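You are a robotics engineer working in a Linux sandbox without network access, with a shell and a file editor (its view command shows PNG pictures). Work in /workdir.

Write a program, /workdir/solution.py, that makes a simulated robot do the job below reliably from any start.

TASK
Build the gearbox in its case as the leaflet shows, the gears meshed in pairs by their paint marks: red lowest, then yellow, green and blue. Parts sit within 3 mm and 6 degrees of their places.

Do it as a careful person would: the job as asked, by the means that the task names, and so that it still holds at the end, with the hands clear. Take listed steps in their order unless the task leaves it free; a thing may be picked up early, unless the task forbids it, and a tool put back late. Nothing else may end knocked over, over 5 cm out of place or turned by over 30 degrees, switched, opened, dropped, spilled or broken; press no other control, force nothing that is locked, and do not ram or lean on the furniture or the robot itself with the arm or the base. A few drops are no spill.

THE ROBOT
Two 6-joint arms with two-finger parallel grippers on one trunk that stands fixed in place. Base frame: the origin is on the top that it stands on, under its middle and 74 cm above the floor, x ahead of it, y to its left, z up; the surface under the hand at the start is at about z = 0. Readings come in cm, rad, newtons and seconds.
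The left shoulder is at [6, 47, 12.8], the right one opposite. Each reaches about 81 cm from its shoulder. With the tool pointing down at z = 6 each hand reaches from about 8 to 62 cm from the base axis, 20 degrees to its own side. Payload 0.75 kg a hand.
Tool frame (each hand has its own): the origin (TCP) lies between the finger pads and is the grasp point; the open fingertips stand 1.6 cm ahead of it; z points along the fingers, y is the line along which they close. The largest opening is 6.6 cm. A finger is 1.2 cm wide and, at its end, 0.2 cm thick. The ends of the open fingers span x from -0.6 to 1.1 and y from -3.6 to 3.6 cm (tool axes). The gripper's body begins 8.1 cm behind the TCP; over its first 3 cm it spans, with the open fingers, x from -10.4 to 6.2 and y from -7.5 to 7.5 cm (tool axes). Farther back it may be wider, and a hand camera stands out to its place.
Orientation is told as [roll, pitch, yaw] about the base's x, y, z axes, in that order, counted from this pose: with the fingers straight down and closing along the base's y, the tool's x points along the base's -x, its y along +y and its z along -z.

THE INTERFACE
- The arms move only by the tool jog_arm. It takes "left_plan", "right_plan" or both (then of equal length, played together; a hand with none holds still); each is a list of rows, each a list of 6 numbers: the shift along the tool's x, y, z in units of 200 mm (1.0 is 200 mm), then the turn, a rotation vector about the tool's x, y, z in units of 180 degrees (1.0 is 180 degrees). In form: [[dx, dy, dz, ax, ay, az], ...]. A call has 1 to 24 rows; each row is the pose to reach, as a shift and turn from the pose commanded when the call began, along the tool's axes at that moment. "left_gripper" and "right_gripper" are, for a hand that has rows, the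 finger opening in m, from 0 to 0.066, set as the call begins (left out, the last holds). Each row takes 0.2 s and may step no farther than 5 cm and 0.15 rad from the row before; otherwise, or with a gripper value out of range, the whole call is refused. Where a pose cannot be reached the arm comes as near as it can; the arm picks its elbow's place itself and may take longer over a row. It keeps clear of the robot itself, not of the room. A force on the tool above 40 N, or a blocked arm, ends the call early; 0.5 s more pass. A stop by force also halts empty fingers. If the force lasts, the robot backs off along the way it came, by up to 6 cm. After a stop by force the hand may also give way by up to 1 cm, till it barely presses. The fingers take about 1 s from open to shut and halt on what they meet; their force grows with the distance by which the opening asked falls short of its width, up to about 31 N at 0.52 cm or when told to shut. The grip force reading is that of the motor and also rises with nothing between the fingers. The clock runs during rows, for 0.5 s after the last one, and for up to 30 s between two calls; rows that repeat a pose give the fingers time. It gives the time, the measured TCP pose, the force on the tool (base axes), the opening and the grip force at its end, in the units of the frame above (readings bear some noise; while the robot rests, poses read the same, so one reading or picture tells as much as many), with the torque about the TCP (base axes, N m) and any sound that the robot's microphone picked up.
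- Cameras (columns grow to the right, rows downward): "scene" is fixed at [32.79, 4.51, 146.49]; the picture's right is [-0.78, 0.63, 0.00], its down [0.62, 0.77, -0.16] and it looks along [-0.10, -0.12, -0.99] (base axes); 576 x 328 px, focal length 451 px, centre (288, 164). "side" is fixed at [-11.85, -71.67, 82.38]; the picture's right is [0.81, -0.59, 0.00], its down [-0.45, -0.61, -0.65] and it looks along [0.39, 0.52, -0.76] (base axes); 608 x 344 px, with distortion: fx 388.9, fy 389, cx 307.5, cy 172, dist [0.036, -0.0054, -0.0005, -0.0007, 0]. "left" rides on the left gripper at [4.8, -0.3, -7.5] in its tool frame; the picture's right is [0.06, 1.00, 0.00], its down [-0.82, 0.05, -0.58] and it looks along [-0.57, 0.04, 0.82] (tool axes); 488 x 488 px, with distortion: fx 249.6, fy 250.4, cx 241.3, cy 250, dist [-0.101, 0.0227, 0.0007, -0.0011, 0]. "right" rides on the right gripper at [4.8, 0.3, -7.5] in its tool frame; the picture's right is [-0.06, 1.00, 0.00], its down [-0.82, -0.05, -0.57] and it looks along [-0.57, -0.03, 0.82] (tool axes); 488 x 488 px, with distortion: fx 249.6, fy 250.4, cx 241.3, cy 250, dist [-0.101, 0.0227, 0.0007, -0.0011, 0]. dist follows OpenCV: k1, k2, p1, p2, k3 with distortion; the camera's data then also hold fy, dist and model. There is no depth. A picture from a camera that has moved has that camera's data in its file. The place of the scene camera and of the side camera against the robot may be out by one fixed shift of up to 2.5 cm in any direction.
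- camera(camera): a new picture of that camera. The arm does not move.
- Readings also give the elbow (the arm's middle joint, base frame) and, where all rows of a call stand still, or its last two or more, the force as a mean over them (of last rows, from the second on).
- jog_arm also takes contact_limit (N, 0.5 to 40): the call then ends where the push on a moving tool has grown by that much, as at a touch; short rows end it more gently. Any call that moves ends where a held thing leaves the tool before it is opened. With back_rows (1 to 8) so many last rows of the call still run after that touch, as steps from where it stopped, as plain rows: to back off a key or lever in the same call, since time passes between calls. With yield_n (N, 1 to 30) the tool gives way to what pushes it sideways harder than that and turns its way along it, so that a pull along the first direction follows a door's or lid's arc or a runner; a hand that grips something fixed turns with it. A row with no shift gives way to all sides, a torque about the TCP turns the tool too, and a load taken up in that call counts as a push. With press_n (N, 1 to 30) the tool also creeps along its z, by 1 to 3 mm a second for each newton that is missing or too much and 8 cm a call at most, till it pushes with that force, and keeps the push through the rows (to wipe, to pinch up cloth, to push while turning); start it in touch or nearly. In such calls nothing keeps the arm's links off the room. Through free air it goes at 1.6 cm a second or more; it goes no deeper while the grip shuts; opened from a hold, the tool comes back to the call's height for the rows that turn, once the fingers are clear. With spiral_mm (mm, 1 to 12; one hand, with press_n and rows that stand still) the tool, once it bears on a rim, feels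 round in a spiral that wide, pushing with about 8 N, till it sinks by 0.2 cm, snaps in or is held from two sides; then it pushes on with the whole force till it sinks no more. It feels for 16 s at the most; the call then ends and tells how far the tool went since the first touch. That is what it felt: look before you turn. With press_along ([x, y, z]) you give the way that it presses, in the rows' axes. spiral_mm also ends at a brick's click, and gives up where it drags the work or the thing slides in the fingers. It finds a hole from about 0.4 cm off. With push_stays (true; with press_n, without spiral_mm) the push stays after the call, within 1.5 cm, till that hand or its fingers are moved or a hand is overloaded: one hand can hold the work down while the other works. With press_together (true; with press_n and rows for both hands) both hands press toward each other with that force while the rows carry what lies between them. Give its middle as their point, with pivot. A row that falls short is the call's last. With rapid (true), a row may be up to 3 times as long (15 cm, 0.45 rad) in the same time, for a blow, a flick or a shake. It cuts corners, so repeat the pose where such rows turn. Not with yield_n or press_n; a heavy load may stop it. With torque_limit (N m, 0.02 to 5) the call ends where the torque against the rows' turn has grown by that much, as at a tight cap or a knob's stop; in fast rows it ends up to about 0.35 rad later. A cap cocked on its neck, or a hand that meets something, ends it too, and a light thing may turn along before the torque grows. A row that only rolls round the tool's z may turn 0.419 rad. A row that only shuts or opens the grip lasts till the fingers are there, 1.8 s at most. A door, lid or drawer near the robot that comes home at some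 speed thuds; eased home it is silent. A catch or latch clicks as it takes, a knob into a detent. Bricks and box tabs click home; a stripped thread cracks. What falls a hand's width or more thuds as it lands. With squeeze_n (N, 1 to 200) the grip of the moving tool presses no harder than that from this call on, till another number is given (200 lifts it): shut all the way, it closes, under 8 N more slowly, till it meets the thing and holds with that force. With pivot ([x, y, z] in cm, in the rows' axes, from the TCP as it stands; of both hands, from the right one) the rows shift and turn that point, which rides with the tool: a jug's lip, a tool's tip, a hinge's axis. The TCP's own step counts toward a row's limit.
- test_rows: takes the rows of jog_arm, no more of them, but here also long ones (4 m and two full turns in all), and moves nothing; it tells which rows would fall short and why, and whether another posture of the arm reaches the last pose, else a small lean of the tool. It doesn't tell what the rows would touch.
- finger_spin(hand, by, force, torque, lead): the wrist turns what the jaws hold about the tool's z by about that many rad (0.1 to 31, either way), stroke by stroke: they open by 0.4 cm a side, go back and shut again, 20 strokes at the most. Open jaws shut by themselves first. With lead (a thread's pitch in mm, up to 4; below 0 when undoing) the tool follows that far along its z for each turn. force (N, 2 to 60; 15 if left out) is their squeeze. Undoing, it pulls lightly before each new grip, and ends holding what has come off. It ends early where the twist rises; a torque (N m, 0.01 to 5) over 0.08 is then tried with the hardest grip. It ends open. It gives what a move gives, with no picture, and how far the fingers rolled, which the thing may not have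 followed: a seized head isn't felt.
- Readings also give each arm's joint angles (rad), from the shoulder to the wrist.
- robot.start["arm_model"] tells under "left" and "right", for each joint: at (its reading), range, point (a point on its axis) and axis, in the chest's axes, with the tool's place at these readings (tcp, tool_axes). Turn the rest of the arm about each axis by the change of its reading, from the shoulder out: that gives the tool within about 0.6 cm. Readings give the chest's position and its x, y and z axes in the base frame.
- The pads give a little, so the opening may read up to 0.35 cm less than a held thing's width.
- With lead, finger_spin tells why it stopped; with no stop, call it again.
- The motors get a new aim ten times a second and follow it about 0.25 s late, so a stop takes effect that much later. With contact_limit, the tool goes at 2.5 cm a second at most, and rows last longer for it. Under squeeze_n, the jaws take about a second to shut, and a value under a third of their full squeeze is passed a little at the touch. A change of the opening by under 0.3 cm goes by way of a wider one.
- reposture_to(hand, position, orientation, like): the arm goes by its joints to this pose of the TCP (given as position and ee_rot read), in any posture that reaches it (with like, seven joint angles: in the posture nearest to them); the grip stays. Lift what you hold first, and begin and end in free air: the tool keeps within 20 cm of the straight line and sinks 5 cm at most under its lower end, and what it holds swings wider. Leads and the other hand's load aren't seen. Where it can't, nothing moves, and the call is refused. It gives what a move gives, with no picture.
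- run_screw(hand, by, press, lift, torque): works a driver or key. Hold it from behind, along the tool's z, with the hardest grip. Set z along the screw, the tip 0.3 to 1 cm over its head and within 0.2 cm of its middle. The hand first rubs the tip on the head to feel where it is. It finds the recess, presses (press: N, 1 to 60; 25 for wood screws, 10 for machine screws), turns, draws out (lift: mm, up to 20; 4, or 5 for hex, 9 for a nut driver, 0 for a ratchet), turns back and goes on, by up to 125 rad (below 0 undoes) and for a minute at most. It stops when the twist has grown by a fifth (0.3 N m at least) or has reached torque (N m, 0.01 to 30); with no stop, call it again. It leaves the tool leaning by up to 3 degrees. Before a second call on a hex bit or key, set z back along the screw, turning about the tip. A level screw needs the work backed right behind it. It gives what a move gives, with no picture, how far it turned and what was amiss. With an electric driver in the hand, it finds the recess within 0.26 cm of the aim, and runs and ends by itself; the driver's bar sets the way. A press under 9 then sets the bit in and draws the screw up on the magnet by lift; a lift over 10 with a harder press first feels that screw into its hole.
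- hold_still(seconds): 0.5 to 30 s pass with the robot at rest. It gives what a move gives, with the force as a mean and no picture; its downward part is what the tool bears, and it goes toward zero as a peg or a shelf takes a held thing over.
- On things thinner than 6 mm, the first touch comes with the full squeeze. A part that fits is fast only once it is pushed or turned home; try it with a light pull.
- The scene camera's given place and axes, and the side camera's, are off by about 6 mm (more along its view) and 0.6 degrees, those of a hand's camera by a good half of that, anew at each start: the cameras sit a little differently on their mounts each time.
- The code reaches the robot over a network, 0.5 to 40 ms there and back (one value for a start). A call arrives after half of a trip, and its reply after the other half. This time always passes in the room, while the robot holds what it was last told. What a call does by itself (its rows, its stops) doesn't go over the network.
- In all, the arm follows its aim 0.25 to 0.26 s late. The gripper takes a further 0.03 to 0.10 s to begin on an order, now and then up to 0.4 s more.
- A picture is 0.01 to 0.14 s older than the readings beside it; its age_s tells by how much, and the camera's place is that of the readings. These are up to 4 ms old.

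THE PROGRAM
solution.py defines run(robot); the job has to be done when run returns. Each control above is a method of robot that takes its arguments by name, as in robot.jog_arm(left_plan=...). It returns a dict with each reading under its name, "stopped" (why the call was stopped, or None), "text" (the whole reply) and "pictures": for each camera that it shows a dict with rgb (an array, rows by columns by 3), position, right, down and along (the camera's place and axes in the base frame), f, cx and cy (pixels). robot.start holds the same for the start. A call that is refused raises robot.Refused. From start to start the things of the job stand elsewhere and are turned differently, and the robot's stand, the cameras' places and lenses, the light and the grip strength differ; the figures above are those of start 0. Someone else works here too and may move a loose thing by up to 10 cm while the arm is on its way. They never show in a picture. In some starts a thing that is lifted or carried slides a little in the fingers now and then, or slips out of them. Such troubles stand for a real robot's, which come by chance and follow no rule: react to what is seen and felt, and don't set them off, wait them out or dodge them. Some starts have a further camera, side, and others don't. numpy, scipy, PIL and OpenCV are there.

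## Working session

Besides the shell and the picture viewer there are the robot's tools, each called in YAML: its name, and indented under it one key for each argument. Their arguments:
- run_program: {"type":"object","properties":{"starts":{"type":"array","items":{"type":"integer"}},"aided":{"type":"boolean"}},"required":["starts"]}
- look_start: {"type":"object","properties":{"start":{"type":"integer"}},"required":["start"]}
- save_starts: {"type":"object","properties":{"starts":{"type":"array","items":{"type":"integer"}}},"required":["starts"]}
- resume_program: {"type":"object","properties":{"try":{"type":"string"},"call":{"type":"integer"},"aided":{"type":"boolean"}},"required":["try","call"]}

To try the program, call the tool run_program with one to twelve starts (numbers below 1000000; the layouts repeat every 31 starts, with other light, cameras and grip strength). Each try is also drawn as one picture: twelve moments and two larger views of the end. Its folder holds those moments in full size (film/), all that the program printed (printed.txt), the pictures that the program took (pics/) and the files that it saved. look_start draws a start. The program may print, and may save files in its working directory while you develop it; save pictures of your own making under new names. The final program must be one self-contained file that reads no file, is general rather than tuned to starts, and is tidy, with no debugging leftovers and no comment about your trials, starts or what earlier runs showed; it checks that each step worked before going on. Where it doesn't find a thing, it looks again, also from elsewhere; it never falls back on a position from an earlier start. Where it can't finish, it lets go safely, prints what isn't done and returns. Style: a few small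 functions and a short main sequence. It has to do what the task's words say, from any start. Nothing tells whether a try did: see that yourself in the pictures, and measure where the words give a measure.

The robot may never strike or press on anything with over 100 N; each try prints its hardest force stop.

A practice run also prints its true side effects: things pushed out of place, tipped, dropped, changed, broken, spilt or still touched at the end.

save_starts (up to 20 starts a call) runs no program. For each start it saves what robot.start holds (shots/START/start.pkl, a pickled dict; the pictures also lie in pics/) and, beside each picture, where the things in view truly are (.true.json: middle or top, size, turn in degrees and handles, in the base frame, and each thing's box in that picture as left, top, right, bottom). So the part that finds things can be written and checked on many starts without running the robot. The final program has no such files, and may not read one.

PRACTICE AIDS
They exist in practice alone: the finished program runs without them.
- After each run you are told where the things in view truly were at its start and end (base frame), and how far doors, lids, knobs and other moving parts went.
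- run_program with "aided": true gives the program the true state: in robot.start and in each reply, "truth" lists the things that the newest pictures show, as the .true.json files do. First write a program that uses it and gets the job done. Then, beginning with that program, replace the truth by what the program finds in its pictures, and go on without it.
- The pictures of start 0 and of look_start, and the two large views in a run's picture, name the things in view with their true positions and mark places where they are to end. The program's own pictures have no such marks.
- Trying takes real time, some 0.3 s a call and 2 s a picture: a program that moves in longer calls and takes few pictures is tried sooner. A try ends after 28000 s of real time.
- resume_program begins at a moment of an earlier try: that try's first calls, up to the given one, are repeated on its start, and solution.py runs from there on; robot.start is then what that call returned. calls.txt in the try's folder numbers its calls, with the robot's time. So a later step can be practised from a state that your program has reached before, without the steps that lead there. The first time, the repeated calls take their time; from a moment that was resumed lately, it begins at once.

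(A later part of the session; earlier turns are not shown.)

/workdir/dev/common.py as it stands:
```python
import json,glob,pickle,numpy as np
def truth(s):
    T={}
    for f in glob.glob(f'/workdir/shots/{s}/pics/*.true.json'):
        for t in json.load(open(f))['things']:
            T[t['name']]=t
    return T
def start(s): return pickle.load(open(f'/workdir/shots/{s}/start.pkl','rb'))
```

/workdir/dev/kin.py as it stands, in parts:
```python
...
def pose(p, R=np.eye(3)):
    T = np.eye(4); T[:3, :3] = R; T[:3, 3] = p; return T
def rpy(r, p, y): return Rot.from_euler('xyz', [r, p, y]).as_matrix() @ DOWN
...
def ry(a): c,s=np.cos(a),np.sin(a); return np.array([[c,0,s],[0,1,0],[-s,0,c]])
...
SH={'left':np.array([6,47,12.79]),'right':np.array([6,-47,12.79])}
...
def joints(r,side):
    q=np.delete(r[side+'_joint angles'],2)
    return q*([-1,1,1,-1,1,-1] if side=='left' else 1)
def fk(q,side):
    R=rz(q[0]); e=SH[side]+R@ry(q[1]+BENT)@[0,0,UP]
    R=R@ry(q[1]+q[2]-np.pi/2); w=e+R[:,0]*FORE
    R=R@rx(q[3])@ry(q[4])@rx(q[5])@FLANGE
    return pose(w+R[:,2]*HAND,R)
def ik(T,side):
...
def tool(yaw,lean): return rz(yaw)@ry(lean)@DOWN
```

View /workdir/pics/a.png

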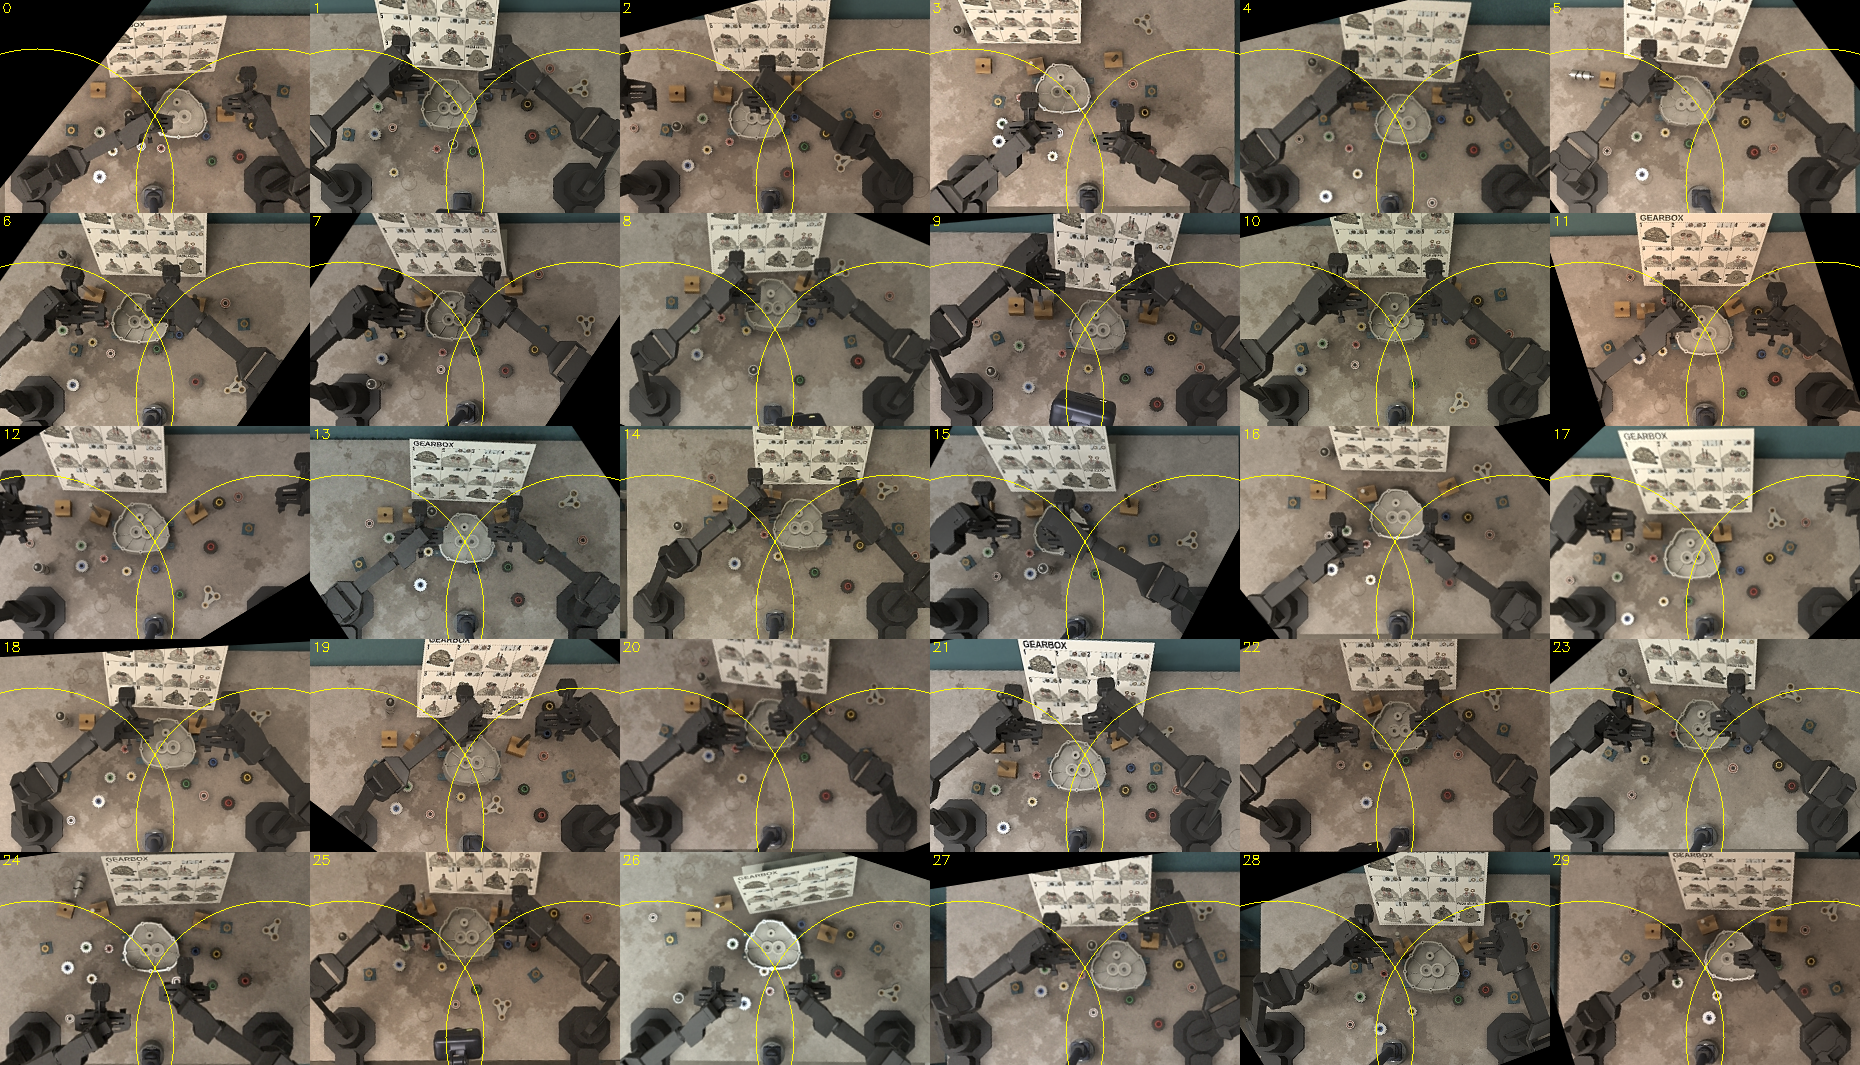

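```bash
cd /workdir; cat > dev/lib1.py <<'E'
import pickle, time
LOG = []
LO=np.array([-3.05,-1.8,0.45,-3.05,0.15,-3.03]); HI=np.array([3.05,1.2,3.0,3.05,2.17,3.03])
def ok(T,side):
    q=ik(T,side); return q is not None and (q>LO).all() and (q<HI).all()
def note(kind, r, **kw):
    LOG.append(dict(kind=kind, **kw, r=r))
def flush(): pickle.dump(LOG, open('log.pkl', 'wb'))
def diff(A,B):
    D=np.linalg.inv(A)@B; return np.r_[D[:3,3],Rot.from_matrix(D[:3,:3]).as_rotvec()]
class Arm:
    def __init__(s, robot, side):
        s.robot, s.side = robot, side
        s.read(robot.start); s.cmd = s.T.copy(); s.verbose=False
    def read(s, r):
        s.r = r
        s.T = pose(r[s.side + '_position'], rpy(*r[s.side + '_ee_rot'])); s.q=joints(r,s.side)
    def send(s, Ts, grip=None, **kw):
        for i in range(0,len(Ts),24):
            a = {s.side + '_plan': [(diff(s.cmd,T)/[20,20,20,np.pi,np.pi,np.pi]).tolist() for T in Ts[i:i+24]]}
            if grip is not None: a[s.side + '_gripper'] = grip / 100
            r = s.robot.jog_arm(**a, **kw)
            s.cmd = Ts[i:i+24][-1].copy(); s.read(r)
            note('go', r, side=s.side, cmd=s.cmd)
            if r['stopped'] or 'reach' in r['text']: print('STOP',r['stopped'],r['text'][-400:])
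        T=s.cmd
        e = Rot.from_matrix(s.T[:3, :3] @ T[:3, :3].T).as_rotvec()
        if s.verbose: print(s.side, 'go', T[:3, 3].round(2), 'err', (s.T - T)[:3, 3].round(2), np.degrees(e).round(1), 'F', r[s.side + '_wrist_force'], 'w', r[s.side + '_width'], r['stopped'])
        return r
    def line(s, T, step=4.0, hold=0, **kw):
        d=diff(s.cmd,T); n=int(max(1,np.ceil(np.linalg.norm(d[:3])/step),np.ceil(np.linalg.norm(d[3:])/0.13)))
        Ts=[s.cmd@pose(d[:3]*k/n,Rot.from_rotvec(d[3:]*k/n).as_matrix()) for k in range(1,n+1)]
        return s.send(Ts+Ts[-1:]*hold,**kw)
    def go(s,T,hold=0,**kw):
        a,b=ik(s.cmd,s.side),ik(T,s.side)
        for n in range(1,200):
            Ts=[fk(a+(b-a)*k/n,s.side) for k in range(n+1)]
            d=np.array([diff(x,y) for x,y in zip(Ts,Ts[1:])])
            if np.linalg.norm(d[:,:3],axis=1).max()<4.5 and np.linalg.norm(d[:,3:],axis=1).max()<0.14: break
        return s.send(Ts[1:]+Ts[-1:]*hold,**kw)
    def look(s, cam=None, **kw):
        r = s.robot.camera(camera=cam or s.side); note('pic', r, side=cam or s.side, q=s.q, T=s.T, cmd=s.cmd, width=s.r[s.side+'_width'], **kw); return r
    def radial(s,p): d=np.array(p[:2])-SH[s.side][:2]; return np.arctan2(d[1],d[0])
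    def park(s):
        y=SH[s.side][1]; s.go(pose([30,y*1.45,30],tool(s.radial([30,y*1.45]),0)))
    def view(s,target,dist,yaw,lean,up=0.0):
        R=tool(yaw,lean); ray=ry(up)@np.array([-0.57,0,0.82])
        return pose(np.array(target)-R@(np.array([4.8,0,-7.5])+ray*dist),R)
E
cat dev/kin.py dev/lib1.py > solution.py; cat >> solution.py <<'E'

def run(robot):
    rng=np.random.default_rng(0)
    arms=[Arm(robot, 'left'), Arm(robot, 'right')]
    things=robot.start['truth']
    for a in arms: a.park()
    arms[0].look('scene'); arms[0].look('side')
    for a in arms:
        C=np.array([28.5,3,3]); Ts=[]
        while len(Ts)<26:
            dy=rng.uniform(-3,3)
            T=a.view(C+np.r_[rng.uniform(-3,3,2),0],rng.uniform(14,28),a.radial(C)+dy,rng.uniform(-0.45,0.6),rng.uniform(0,0.3))
            corner=T@[-10.4,0,-9,1]
            if ok(T,a.side) and T[2,3]>9 and corner[2]>16 and np.hypot(*(T[:2,3]-C[:2]))<9: Ts.append((dy,T))
        a.go(pose([20,20*np.sign(SH[a.side][1]),28],tool(a.radial(C),0)))
        for dy,T in sorted(Ts,key=lambda x:x[0]):
            a.go(T,hold=2); a.look(tag='case')
        a.go(pose([20,20*np.sign(SH[a.side][1]),28],tool(a.radial(C),0)))
        for t in things:
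            c=np.array(t['centre']); c[2]=t['foot_top_z'][1]
            if (c[1]>0)!=(a.side=='left'): continue
            for lean,dist in ((0.6,20),(0.6,14),(0.0,15),(-0.35,19),(0.3,26)):
                T=a.view(c,dist,a.radial(c),lean)
                if not ok(T,a.side): continue
                a.go(T,hold=2); a.look(tag=t['name'],centre=c)
        a.park()
    flush()
E
```

```text
(no output)
```

run_program:
  starts: [21]
  aided: true

```text
start 21: the program ran to its end; ended at 249 s after 262 calls; force stops 2, the hardest at 62 N; side effects: none; picture: runs/005_start21/film.png
truly, at the start (base frame, cm): small ball bearing middle [33.8, 46.4, 0.6], turned 30.0 degrees; input shaft middle [27.8, 27.7, 7.0], turned -96.0 degrees; red marked input gear middle [25.6, 16.6, 0.9], turned -63.0 degrees; yellow marked input gear middle [15.1, 18.2, 0.9], turned -66.0 degrees; green marked input gear middle [19.8, 32.8, 0.9], turned 91.0 degrees; blue marked input gear middle [4.9, 29.7, 0.9], turned 146.0 degrees; small shaft washer middle [20.7, 40.0, 1.5], turned -103.0 degrees; large ball bearing middle [19.8, -39.4, 0.6], turned -9.0 degrees; output shaft middle [39.6, -15.6, 6.4], turned -66.0 degrees; red marked output gear middle [9.8, -29.4, 0.9], turned -71.0 degrees; yellow marked output gear middle [19.6, -18.7, 0.9], turned -77.0 degrees; green marked output gear middle [21.0, -29.4, 0.9], turned 29.0 degrees; blue marked output gear middle [28.6, -20.8, 0.9], turned -21.0 degrees; large shaft washer middle [28.6, -31.2, 1.5], turned -87.0 degrees; selector drum middle [53.0, 27.9, 5.1], turned 9.0 degrees; bearing plate middle [41.8, -34.7, 0.5], turned -146.0 degrees
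truly, at the end (base frame, cm): small ball bearing middle [33.8, 46.4, 0.6], turned 30.0 degrees; input shaft middle [27.7, 27.7, 7.0], turned -94.0 degrees; red marked input gear middle [25.6, 16.6, 0.9], turned -63.0 degrees; yellow marked input gear middle [15.1, 18.2, 0.9], turned -66.0 degrees; green marked input gear middle [19.8, 32.8, 0.9], turned 91.0 degrees; blue marked input gear middle [4.9, 29.7, 0.9], turned 146.0 degrees; small shaft washer middle [20.7, 40.0, 1.5], turned -103.0 degrees; large ball bearing middle [19.8, -39.4, 0.6], turned -9.0 degrees; output shaft middle [41.5, -12.5, 6.4], turned -80.0 degrees; red marked output gear middle [9.8, -29.4, 0.9], turned -71.0 degrees; yellow marked output gear middle [19.6, -18.7, 0.9], turned -77.0 degrees; green marked output gear middle [21.0, -29.4, 0.9], turned 29.0 degrees; blue marked output gear middle [28.6, -20.8, 0.9], turned -21.0 degrees; large shaft washer middle [28.6, -31.2, 1.5], turned -87.0 degrees; selector drum middle [53.0, 27.9, 5.1], turned 9.0 degrees; bearing plate middle [41.8, -34.7, 0.5], turned -146.0 degrees
bout the tool's z of: [0.0, 0.0]
chest position: [-0.01, 0.0, 12.81]
chest axes: [[1.0, 0.0, 0.0], [0.0, 1.0, 0.0], [0.0, 0.0, 1.0]]
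STOP stopped in row 3 (right hand): the force on the tool passed its limit at 46 N (the readings are from after the stop); the commanded pose is now the measured one 6]
right_elbow: [19.49, -26.9, 31.51]
right joints allow a turn about the tool's z of: [3.142, -2.793]
chest position: [-0.01, 0.0, 12.81]
chest axes: [[1.0, 0.0, 0.0], [0.0, 1.0, 0.0], [0.0, 0.0, 1.0]]
stops so far: 1, the hardest at 46 N
stopped in row 3 (right hand): the force on the tool passed its limit at 46 N (the readings are from after the stop); the commanded pose is now the measured one
STOP None , 2.187, -0.168]
right_elbow: [23.99, -30.38, 31.18]
right hand out of reach, approached as far as the arm can: row 5 (row 5: joint 5 at its end (1 is at the shoulder); short by 3.6 cm and 0.07 rad)
right joints allow a turn about the tool's z of: [3.142, -2.793]
chest position: [-0.01, 0.0, 12.81]
chest axes: [[1.0, 0.0, 0.0], [0.0, 1.0, 0.0], [0.0, 0.0, 1.0]]
stops so far: 1, the hardest at 46 N
STOP None ]
right_elbow: [29.19, -38.02, 30.61]
right hand out of reach, approached as far as the arm can: row 4 (row 4: joint 5 at its end (1 is at the shoulder); short by 0.9 cm and 0.017 rad)
right joints allow a turn about the tool's z of: [2.967, -2.967]
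chest position: [-0.01, 0.0, 12.81]
chest axes: [[1.0, 0.0, 0.0003], [0.0, 1.0, -0.0001], [-0.0003, 0.0001, 1.0]]
stops so far: 1, the hardest at 46 N
STOP stopped in row 3 (right hand): the force on the tool passed its limit at 62 N (the readings are from after the stop); the commanded pose is now the measured one t_elbow: [28.52, -38.31, 31.7]
right joints allow a turn about the tool's z of: [3.142, -2.967]
chest position: [-0.01, 0.0, 12.81]
chest axes: [[1.0, 0.0001, 0.0], [-0.0001, 1.0, 0.0], [0.0, 0.0, 1.0]]
stops so far: 2, the hardest at 62 N
stopped in row 3 (right hand): the force on the tool passed its limit at 62 N (the readings are from after the stop); the commanded pose is now the measured one
STOP None 87, 0.023]
right_elbow: [21.0, -52.21, 38.9]
right hand out of reach, approached as far as the arm can: row 7 (row 7: joint 5 at its end (1 is at the shoulder); short by 1.1 cm and 0.035 rad)
right joints allow a turn about the tool's z of: [2.967, -2.967]
chest position: [-0.01, 0.0, 12.81]
chest axes: [[1.0, -0.0001, 0.0], [0.0001, 1.0, 0.0], [0.0, 0.0, 1.0]]
stops so far: 2, the hardest at 62 N
```

```bash
cd /workdir/dev; cat >> common.py <<'E'
import cv2
np.set_printoptions(precision=3,suppress=True,linewidth=200)
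def proj(p,X):
    d=np.asarray(X,float)-p['position']; z=d@p['along']; x=(d@p['right'])/z; y=(d@p['down'])/z
    k=p.get('dist',np.zeros(5)); r=x*x+y*y; g=1+k[0]*r+k[1]*r*r
    x,y=x*g+2*k[2]*x*y+k[3]*(r+2*x*x),y*g+k[2]*(r+2*y*y)+2*k[3]*x*y
    return np.stack([p['cx']+p['f']*x,p['cy']+p.get('fy',p['f'])*y],-1)
def log(run): return pickle.load(open(glob.glob(f'/workdir/runs/{run}*/log.pkl')[0],'rb'))
def mont(ims,cols,out='/workdir/pics/a.png',labels=None):
    h=max(i.shape[0] for i in ims);w=max(i.shape[1] for i in ims)
    ims=[cv2.copyMakeBorder(np.ascontiguousarray(i),0,h-i.shape[0],0,w-i.shape[1],0) for i in ims]
    if labels is not None:
        for i,l in zip(ims,labels): cv2.putText(i,str(l),(2,12),0,0.45,(255,255,0),1)
    while len(ims)%cols: ims.append(np.zeros_like(ims[0]))
    cv2.imwrite(out,np.vstack([np.hstack(ims[i:i+cols]) for i in range(0,len(ims),cols)])[...,::-1])
def crop(im,u,half,sc):
    M=np.array([[sc,0,-(u[0]-half)*sc],[0,sc,-(u[1]-half)*sc]],float)
    return cv2.warpAffine(im,M,(int(2*half*sc),)*2,flags=cv2.INTER_CUBIC)
E
python3 - <<'E'
from common import *
L=log('005')
print([(i,l['r']['stopped'][:60], l['cmd'][:3,3]) for i,l in enumerate(L) if l['r']['stopped']])
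P=[(i,l) for i,l in enumerate(L) if l['kind']=='pic' and 'centre' in l]
print([(i,l['tag'][:18]) for i,l in P])
ims=[];lab=[]
for i,l in P:
    if l['tag'] in ('small ball bearing','input shaft','red marked input gear','small shaft washer','selector drum','bearing plate','red marked output gear'):
        p=l['r']['pictures'][l['side']]; u=proj(p,l['centre']); d=np.linalg.norm(l['centre']-p['position'])
        half=250*(5.5 if 'plate' in l['tag'] or 'drum' in l['tag'] else 3.6)/d
        ims.append(crop(p['rgb'],u,half,125/half)); lab.append(i)
mont(ims,7,labels=lab)
E
```

```text
[(213, 'stopped in row 3 (right hand): the force on the tool passed ', array([ 19.437, -19.04 ,   6.78 ])), (253, 'stopped in row 3 (right hand): the force on the tool passed ', array([ 41.443, -34.823,   5.98 ]))]
[(59, 'small ball bearing'), (61, 'small ball bearing'), (63, 'small ball bearing'), (65, 'small ball bearing'), (67, 'small ball bearing'), (69, 'input shaft'), (71, 'input shaft'), (73, 'input shaft'), (75, 'input shaft'), (77, 'input shaft'), (79, 'red marked input g'), (81, 'red marked input g'), (83, 'red marked input g'), (85, 'red marked input g'), (87, 'red marked input g'), (89, 'yellow marked inpu'), (91, 'yellow marked inpu'), (93, 'yellow marked inpu'), (95, 'yellow marked inpu'), (97, 'yellow marked inpu'), (99, 'green marked input'), (101, 'green marked input'), (103, 'green marked input'), (105, 'green marked input'), (107, 'green marked input'), (109, 'blue marked input '), (111, 'blue marked input '), (113, 'blue marked input '), (115, 'blue marked input '), (117, 'blue marked input '), (119, 'small shaft washer'), (121, 'small shaft washer'), (123, 'small shaft washer'), (125, 'small shaft washer'), (127, 'small shaft washer'), (129, 'selector drum'), (131, 'selector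 drum'), (188, 'large ball bearing'), (190, 'large ball bearing'), (192, 'large ball bearing'), (194, 'large ball bearing'), (196, 'large ball bearing'), (198, 'output shaft'), (200, 'output shaft'), (202, 'red marked output '), (204, 'red marked output '), (206, 'red marked output '), (208, 'red marked output '), (210, 'red marked output '), (212, 'yellow marked outp'), (214, 'yellow marked outp'), (216, 'yellow marked outp'), (218, 'yellow marked outp'), (220, 'yellow marked outp'), (222, 'green marked outpu'), (224, 'green marked outpu'), (226, 'green marked outpu'), (228, 'green marked outpu'), (230, 'green marked outpu'), (232, 'blue marked output'), (234, 'blue marked output'), (236, 'blue marked output'), (238, 'blue marked output'), (240, 'blue marked output'), (242, 'large shaft washer'), (244, 'large shaft washer'), (246, 'large shaft washer'), (248, 'large shaft washer'), (250, 'large shaft washer'), (252, 'bearing plate'), (254, 'bearing plate'), (256, 'bearing plate'), (258, 'bearing plate'), (260, 'bearing plate')]
```

View /workdir/pics/a.png

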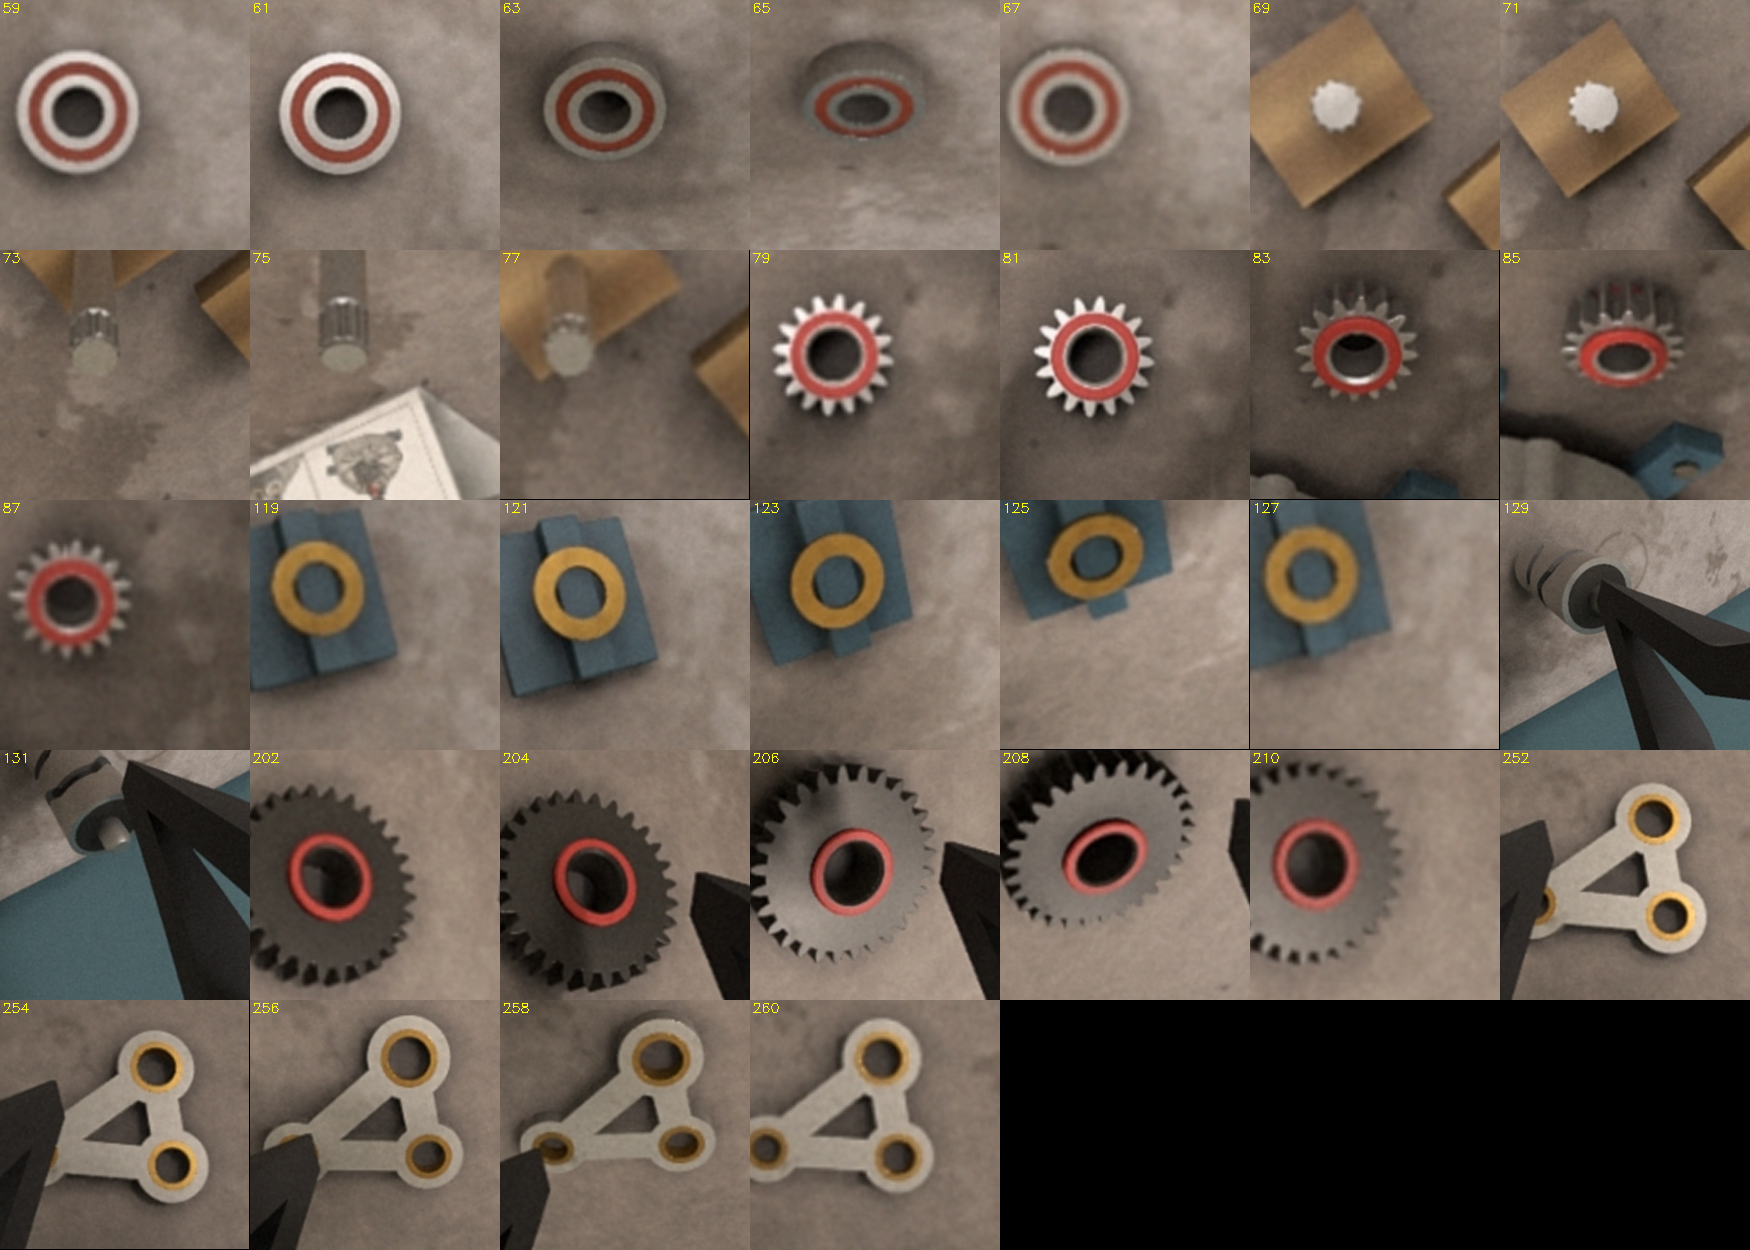

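```bash
cd /workdir/dev; python3 - <<'E'
from common import *; from kin import *
L=log('005')
prev={}
for i,l in enumerate(L[:200]):
    if l['kind']!='go': continue
    s=l['side']; r=l['r']; T=pose(r[s+'_position'],rpy(*r[s+'_ee_rot'])); q=joints(r,s); qc=ik(l['cmd'],s)
    if i<26 or i%10 in(0,1): print(i,s[0],(T-l['cmd'])[:3,3].round(2),((q-qc)*1000).round(0),np.sign(q-prev.get(s,q)).astype(int))
    prev[s]=q
P=[(i,l) for i,l in enumerate(L) if l.get('tag')=='case']
print([i for i,l in P])
P=P[1::5]
mont([l['r']['pictures'][l['side']]['rgb'] for i,l in P][:8],4,labels=[i for i,l in P])
E
```

```text
0 l [ 0.31  0.32 -0.88] [ 15.  20.   8. -23. -10.   9.] [0 0 0 0 0 0]
1 r [ 0.32 -0.44 -1.12] [-18.  26.  10.  24. -12. -12.] [0 0 0 0 0 0]
4 l [0.15 0.17 0.41] [  3.  -0. -14.   5.  13.   1.] [-1 -1  1  1 -1 -1]
5 l [-0.31 -0.09  0.09] [-8.  3. -9.  6. 12. -8.] [ 1  1 -1  1 -1  1]
7 l [ 0.27 -0.17  0.18] [  2.  26. -51.   3.  30.   6.] [-1  1 -1  0  1 -1]
9 l [ 0.39 -0.18 -0.73] [  7.  28. -21.  -1.   7.  14.] [-1 -1  1  1 -1 -1]
11 l [ 0.21  0.12 -0.05] [ 2.  5. -5.  7.  7. 10.] [ 1  1 -1 -1  1 -1]
13 l [ 0.27  0.29 -0.02] [ 6. -4. 10.  3. -0.  6.] [-1  1 -1  1  1 -1]
15 l [ 0.27 -0.21 -0.66] [-2. 21. -9.  9. -3. -2.] [ 1 -1  1 -1 -1 -1]
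17 l [ 0.31  0.09 -0.21] [ 3.  8. -6.  8.  4.  8.] [-1  1 -1  1  1 -1]
19 l [ 0.16  0.03 -0.1 ] [ 1.  7. -8.  6.  7.  2.] [ 1  1 -1  1  1 -1]
21 l [ 0.16 -0.04  0.09] [  2.  22. -41.   3.  28.  12.] [-1  1 -1  1  1 -1]
23 l [ 0.17 -0.18 -0.73] [ -1.  24. -15.   7.   5.   6.] [ 1 -1  1 -1 -1 -1]
25 l [-0.05 -0.15 -0.55] [-6. 18. -8. 11.  7. -4.] [ 1 -1  1 -1 -1  1]
31 l [ 0.1  -0.29 -0.76] [ -1.  28. -18.   2.   9.  -1.] [ 1 -1  1  1 -1  1]
41 l [ 0.07  0.07 -0.82] [ 1. 10.  7.  3. -3.  6.] [-1 -1 -1  1 -1 -1]
51 l [-0.09  0.29 -0.13] [ 0. -8. 17.  1. -5.  6.] [-1  1 -1  1  1 -1]
60 l [ 0.52 -0.23  0.01] [  3.  10. -18. -14.   1.   7.] [-1  1  1 -1 -1 -1]
70 l [-0.02  0.06  0.41] [ -1. -14.  -0.   2.  -2.   2.] [-1  1  1  1 -1  0]
80 l [ 0.02 -0.22  0.31] [-4. -5. -6. -0.  1. -7.] [ 0  1  1  1 -1 -1]
90 l [ 0.36 -0.41  0.37] [  3.  -1. -19.   9.   6.  -3.] [-1  1  1  0 -1 -1]
100 l [ 0.29 -0.02 -0.08] [  4.  -4.   2.   5. -14.   5.] [ 0  1  1 -1 -1 -1]
110 l [ 1.22 -0.72  0.52] [ 77.  56. -59.  -5.  69.  99.] [-1  1  1 -1 -1 -1]
120 l [ 0.78 -3.25  1.29] [-193.  175. -177.   45.  194. -269.] [ 1  1  1  1 -1  1]
130 l [ 1.6  -5.5  -4.81] [-206.  307. -274.  276.  230. -251.] [-1 -1  1  1 -1 -1]
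140 r [ 0.13 -0.17  0.2 ] [-1. -5.  3. -6.  4.  1.] [ 1  1 -1 -1  1  1]
150 r [ 0.24 -0.03 -0.73] [-4. 19. -8.  1.  2.  6.] [ 1 -1  1 -1 -1 -1]
160 r [ 0.15 -0.37 -1.06] [-5. 14. 12. -4.  1.  5.] [ 1 -1 -1 -1  1 -1]
170 r [-0.13  0.11 -0.56] [ 4. 10.  0. -2. -2.  6.] [-1 -1  1  1 -1 -1]
180 r [ 0.22  0.18 -0.87] [  1.  23. -12.  -7.   2.  11.] [ 1 -1  1 -1 -1 -1]
191 r [0.34 0.29 0.13] [ -6.  37. -22.  10.   2. -17.] [ 1 -1  1  1 -1 -1]
[6, 8, 10, 12, 14, 16, 18, 20, 22, 24, 26, 28, 30, 32, 34, 36, 38, 40, 42, 44, 46, 48, 50, 52, 54, 56, 135, 137, 139, 141, 143, 145, 147, 149, 151, 153, 155, 157, 159, 161, 163, 165, 167, 169, 171, 173, 175, 177, 179, 181, 183, 185]
```

View /workdir/pics/a.png

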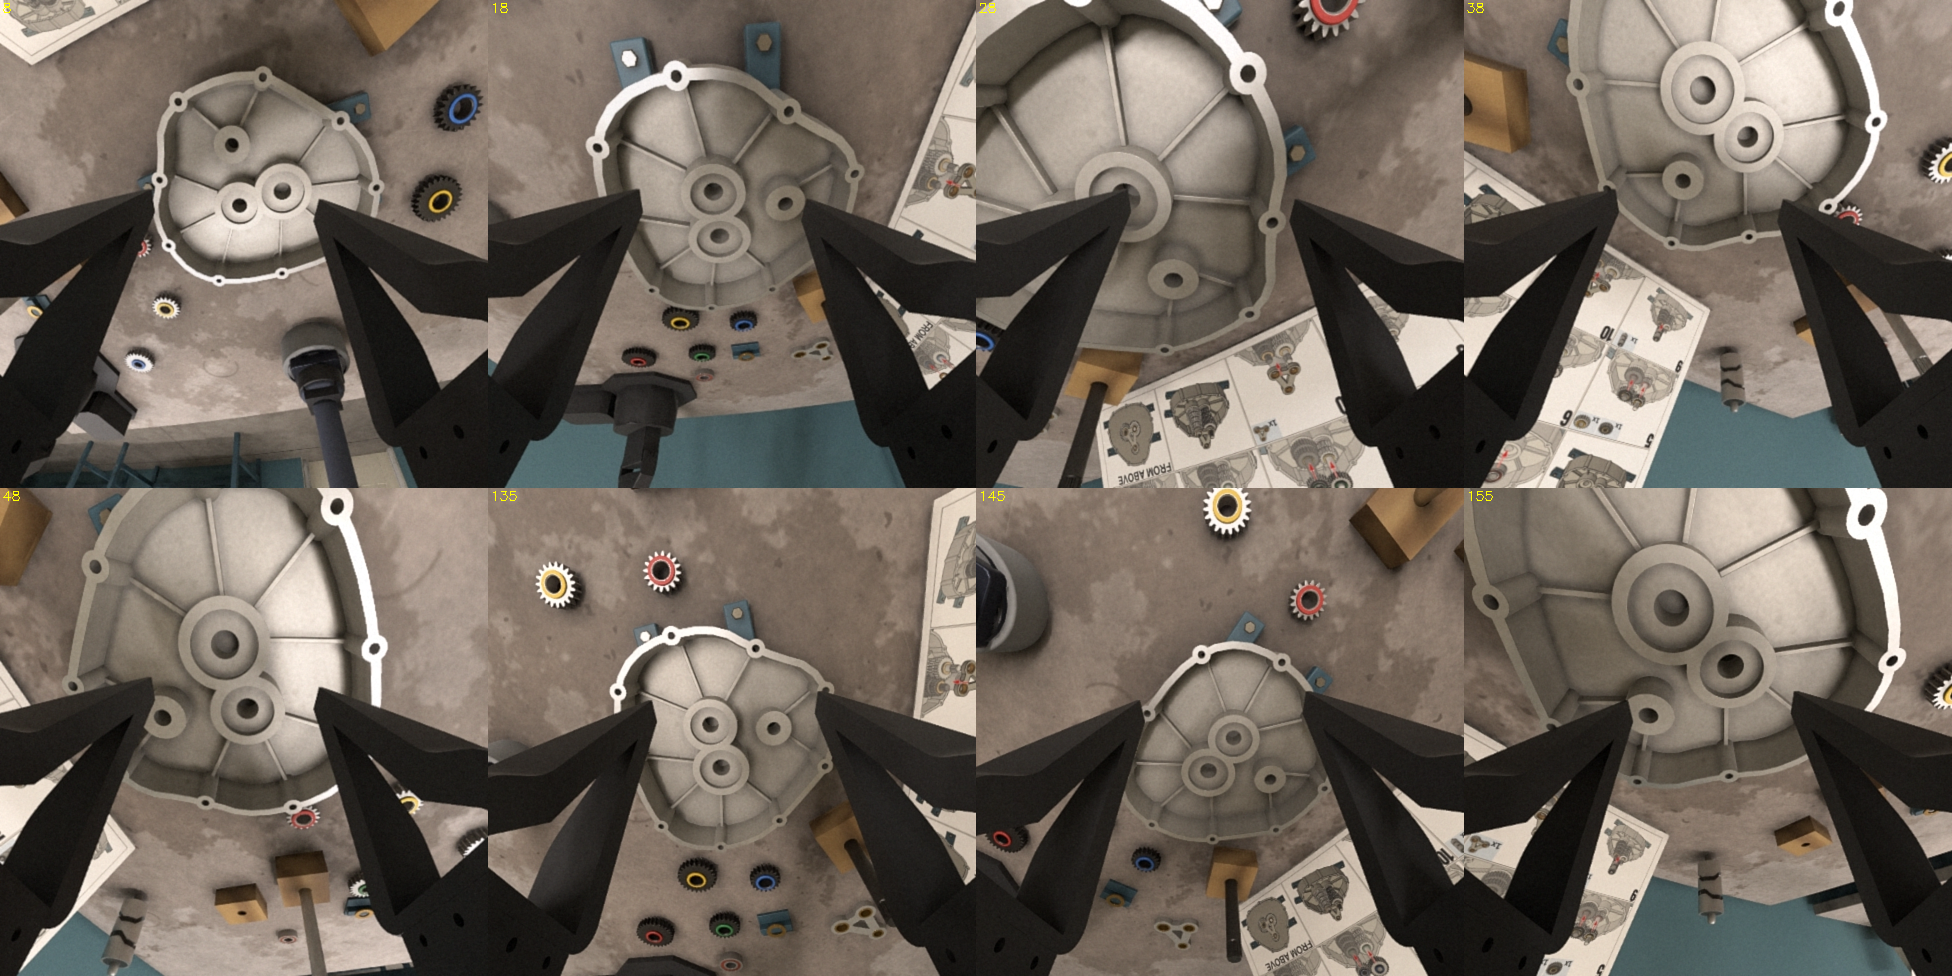

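```bash
cd /workdir/dev; cat > sfm.py <<'E'
from common import *; from kin import *
from scipy.optimize import least_squares
import scipy.sparse as sp
def camT(p): 
    R=np.c_[p['right'],p['down'],p['along']]; u,_,v=np.linalg.svd(R); return pose(p['position'],u@v)
def withT(p,T): return dict(p,position=T[:3,3],right=T[:3,0],down=T[:3,1],along=T[:3,2])
def rays(p,u):
    K=np.array([[p['f'],0,p['cx']],[0,p.get('fy',p['f']),p['cy']],[0,0,1]])
    x=cv2.undistortPointsIter(np.asarray(u,float).reshape(-1,1,2),K,p.get('dist',np.zeros(5)),None,None,(3,20,1e-8))[:,0]
    return np.c_[x,np.ones(len(x))]
def onplane(T,d,z=0):
    d=d@T[:3,:3].T; return T[:3,3]+d*((z-T[2,3])/d[:,2])[:,None]
def rect(p,c,half,res,z=0):
    g=np.arange(-half,half,res); X=np.stack(np.meshgrid(c[0]+g,c[1]+g,indexing='ij')+(np.full((len(g),)*2,float(z)),),-1)
    u=proj(p,X).astype(np.float32); d=X-p['position']; u[(d@p['along'])<0.5*np.linalg.norm(d,axis=-1)]=-9
    return cv2.remap(p['rgb'],u[...,0],u[...,1],cv2.INTER_CUBIC),X,u
def features(p):
    res=max(0.07,p['position'][2]/300); c=p['position'][:2]+p['along'][:2]*p['position'][2]*0.7
    im,X,u=rect(p,c,res*400,res); g=cv2.cvtColor(im,cv2.COLOR_RGB2GRAY)
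    m=cv2.erode((g>50).astype(np.uint8),np.ones((15,15)))
    k,d=cv2.SIFT_create(1500,contrastThreshold=0.008).detectAndCompute(g,m)
    if len(k)<5: return np.zeros((0,3)),np.zeros((0,3)),None
    k=np.array([x.pt for x in k]); W=np.c_[X[0,0,0]+k[:,1]*res,X[0,0,1]+k[:,0]*res,0*k[:,0]]
    return W,rays(p,proj(p,W)),d
def solve(pics,rounds=2):
    T0=[camT(p) for p in pics]; Ts=list(T0); n=len(pics)
    for rd in range(rounds):
        F=[features(withT(p,T)) for p,T in zip(pics,Ts)]; M=[]
        for i in range(n):
            for j in range(i):
                if F[i][2] is None or F[j][2] is None or np.linalg.norm(F[i][0].mean(0)-F[j][0].mean(0))>45: continue
                D=(F[i][2]**2).sum(1)[:,None]+(F[j][2]**2).sum(1)[None]-2*F[i][2]@F[j][2].T
                b=D.argmin(1); a=np.arange(len(b)); d1=D[a,b].copy(); D[a,b]=1e9
                g=(d1<0.6*D.min(1))&(np.linalg.norm(F[i][0]-F[j][0][b],axis=1)<(5 if rd==0 else 0.5))
                a,b=a[g],b[g]
                if len(a)<14: continue
                H,inl=cv2.findHomography(F[i][0][a,:2],F[j][0][b,:2],cv2.RANSAC,0.15)
                if H is None or inl.sum()<14: continue
                k=np.random.permutation(np.flatnonzero(inl))[:60]; M.append((i,j,F[i][1][a[k]],F[j][1][b[k]]))
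        I=np.concatenate([[m[0]]*len(m[2]) for m in M]); J=np.concatenate([[m[1]]*len(m[2]) for m in M]); A=np.vstack([m[2] for m in M]); B=np.vstack([m[3] for m in M])
        P0=np.array([T[:3,3] for T in T0]); R0=np.array([T[:3,:3] for T in T0])
        x=np.array([np.r_[T[:3,3]-U[:3,3],Rot.from_matrix(T[:3,:3]@U[:3,:3].T).as_rotvec()] for T,U in zip(Ts,T0)])
        def un(x): return P0+x[:,:3],Rot.from_rotvec(x[:,3:]).as_matrix()@R0
        def res(xi,xj):
            out=[]
            for (x1,K,D,x2,K2,D2) in ((xi,I,A,xj,J,B),(xj,J,B,xi,I,A)):
                P,R=un(x1); d=np.einsum('nij,nj->ni',R[K],D); W=P[K]-d*(P[K,2]/d[:,2])[:,None]
                P,R=un(x2); e=np.einsum('nji,nj->ni',R[K2],W-P[K2]); out.append(250*(e[:,:2]/e[:,2:]-D2[:,:2]))
            return np.hstack(out)
        for it in range(12):
            r=res(x,x); w=1/np.sqrt(1+(r**2).sum(1)/(max(1,8-it*1.5))**2)
            rows=[];cols=[];vals=[]
            for k in range(6):
                dx=x.copy(); dx[:,k]+=1e-5
                for K,rr in ((I,res(dx,x)),(J,res(x,dx))):
                    vals.append(((rr-r)/1e-5*w[:,None]).ravel()); rows.append(np.arange(r.size)); cols.append(np.repeat(K*6+k,4))
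            Jm=sp.csr_matrix((np.concatenate(vals),(np.concatenate(rows),np.concatenate(cols))),shape=(r.size,6*n))
            pw=np.tile([1,1,1,400,400,400],n)*0.3
            x=x-np.linalg.solve((Jm.T@Jm).toarray()+np.diag(pw),Jm.T@(r*w[:,None]).ravel()+pw*x.ravel()).reshape(-1,6)
        P,R=un(x); Ts=[pose(a,b) for a,b in zip(P,R)]
        print('pairs',len(M),'obs',len(I),'med',np.median(np.abs(r)))
    return Ts,np.bincount(np.r_[I,J],minlength=n)
if __name__=='__main__':
    import sys
    L=log(sys.argv[1]); idx=[i for i,l in enumerate(L) if l['kind']=='pic' and l['side'] in SH]
    Ts,cnt=solve([L[i]['r']['pictures'][L[i]['side']] for i in idx])
    pickle.dump({i:(T,c) for i,T,c in zip(idx,Ts,cnt)},open(f'sfm_{sys.argv[1]}.pkl','wb'))
    for i,T,c in list(zip(idx,Ts,cnt))[::4]:
        U=camT(L[i]['r']['pictures'][L[i]['side']]); E=T@np.linalg.inv(U); H=L[i]['T']
        print(i,c,L[i]['q'].round(1),'tcp',(E@H-H)[:3,3].round(2),'rot(tool)',np.degrees(H[:3,:3].T@Rot.from_matrix(E[:3,:3]).as_rotvec()).round(1))
E
time python3 sfm.py 005
```

```text
pairs 1596 obs 44066 med 0.3388350812801172
pairs 1585 obs 43447 med 0.26712572144728386
6 1206 [-1.1  0.5  1.   0.   1.5  2.6] tcp [-0.22  0.06 -0.06] rot(tool) [2.9 1.5 1.8]
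14 119 [-1.2  0.7  0.9  0.2  1.6  1.1] tcp [ 0.15 -0.27  0.13] rot(tool) [-2.2  3.   1.4]
22 725 [-1.1  0.8  0.6  0.1  1.9  0.4] tcp [-0.26  0.01  0.23] rot(tool) [-5.   1.6 -0.5]
30 453 [-1.   0.7  0.6 -0.3  2.2 -0.7] tcp [-1.74  0.76 -1.  ] rot(tool) [-5.4 -5.6 -1.1]
38 776 [-1.1  0.6  0.9 -0.   1.6 -1.8] tcp [ 0.05  0.54 -0.11] rot(tool) [ 0.3 -4.2  1.3]
46 989 [-0.8  0.2  1.4 -0.5  1.3 -1.9] tcp [-0.35  0.7  -0.7 ] rot(tool) [ 0.2 -4.   2.6]
54 1095 [-1.1  0.3  1.5 -0.2  1.  -2.6] tcp [-0.44  0.39 -0.4 ] rot(tool) [ 1.9 -2.2  3.7]
63 616 [-0.  -0.2  2.4 -0.   0.9  0. ] tcp [0.3  0.88 0.18] rot(tool) [-3.6 -0.4  3.8]
71 1009 [-0.7  0.1  1.6  0.   2.   0. ] tcp [ 0.77  0.44 -0.06] rot(tool) [-4.6 -0.2 -0. ]
79 757 [-1.   0.4  1.4 -0.   1.9 -0. ] tcp [ 0.7   0.23 -0.12] rot(tool) [-4.6 -0.2  0.2]
87 958 [-1.   0.   1.7  0.   1.7 -0. ] tcp [0.87 0.28 0.02] rot(tool) [-4.5 -0.2  1.2]
95 238 [-1.3 -0.6  2.7  0.   0.7 -0. ] tcp [ 0.59 -0.02  0.2 ] rot(tool) [-2.4 -0.3  4.5]
103 594 [-0.8 -0.5  2.6 -0.   1.   0. ] tcp [0.93 0.52 0.17] rot(tool) [-3.7 -0.4  3.6]
111 221 [-1.6  0.   2.2 -0.   1.5  0.1] tcp [ 1.1  -0.32 -0.11] rot(tool) [-4.7  0.3  1.6]
119 519 [-0.7  0.1  2.   0.   1.9 -0.3] tcp [0.94 0.75 0.03] rot(tool) [-4.7 -1.5  0.1]
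127 849 [-0.8 -0.3  2.1  0.   1.9 -0.4] tcp [1.   0.64 0.14] rot(tool) [-4.4 -1.9  0.3]
137 292 [1.1 0.1 1.6 0.2 1.  2.8] tcp [-1.7   2.36  1.24] rot(tool) [-1.1 -0.7 -1.7]
145 1291 [1.2 0.7 0.7 0.1 1.7 2.2] tcp [-0.53  0.62  0.36] rot(tool) [ 0.6  3.1 -4.9]
153 150 [ 1.3  0.4  1.4 -0.2  1.2  1. ] tcp [-0.49  0.22 -0.11] rot(tool) [-2.2  1.5 -3.6]
161 1125 [ 1.1  0.4  1.3  0.   1.3 -0.4] tcp [-0.1   0.36  0.12] rot(tool) [-1.8 -1.8 -4.2]
169 1261 [ 1.1  0.8  0.7 -0.   1.7 -1.2] tcp [0.07 0.53 0.07] rot(tool) [ 0.3 -2.6 -5.1]
177 1687 [ 1.2  0.6  0.9 -0.3  1.5 -2.1] tcp [-0.06  0.7  -0.02] rot(tool) [ 2.3 -1.3 -4.4]
185 1018 [ 1.1  0.4  1.3 -0.1  0.9 -2.9] tcp [-0.03  0.69  0.21] rot(tool) [ 2.4  0.9 -3. ]
194 426 [ 0.5 -0.7  2.7  0.   1.1 -0. ] tcp [-0.33  0.81 -0.07] rot(tool) [-2.4 -0.9 -3.6]
202 498 [ 1.1  0.3  1.9  0.   1.8 -0.3] tcp [-0.5   0.45 -0.07] rot(tool) [-2.4 -1.8 -5.8]
210 838 [ 1.  -0.1  2.   0.   1.8 -0.4] tcp [-0.44  0.57 -0.09] rot(tool) [-2.  -2.1 -5.6]
218 274 [ 0.8 -0.1  2.3  0.3  1.  -0.5] tcp [-0.04  0.59  0.16] rot(tool) [-1.2 -1.9 -3.4]
226 625 [ 0.7  0.   2.2  0.1  1.3 -0.3] tcp [-0.32  0.64  0.03] rot(tool) [-2.2 -1.6 -4.1]
234 552 [ 0.8  0.7  1.2  0.1  2.  -0.2] tcp [-0.31  0.41  0.05] rot(tool) [-2.5 -1.4 -6.2]
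242 940 [ 0.5  0.5  1.4  0.   2.  -0.1] tcp [-0.36  0.47 -0.06] rot(tool) [-2.7 -1.2 -6.3]
250 1043 [ 0.5  0.2  1.6  0.   1.9 -0.2] tcp [-0.31  0.59 -0.05] rot(tool) [-2.7 -1.3 -5.8]
258 784 [ 0.3 -0.2  2.1  0.1  1.  -0.2] tcp [-0.16  0.49  0.08] rot(tool) [-1.8 -1.3 -3.3]
real	2m16.818s
user	2m55.656s
sys	0m8.484s
```

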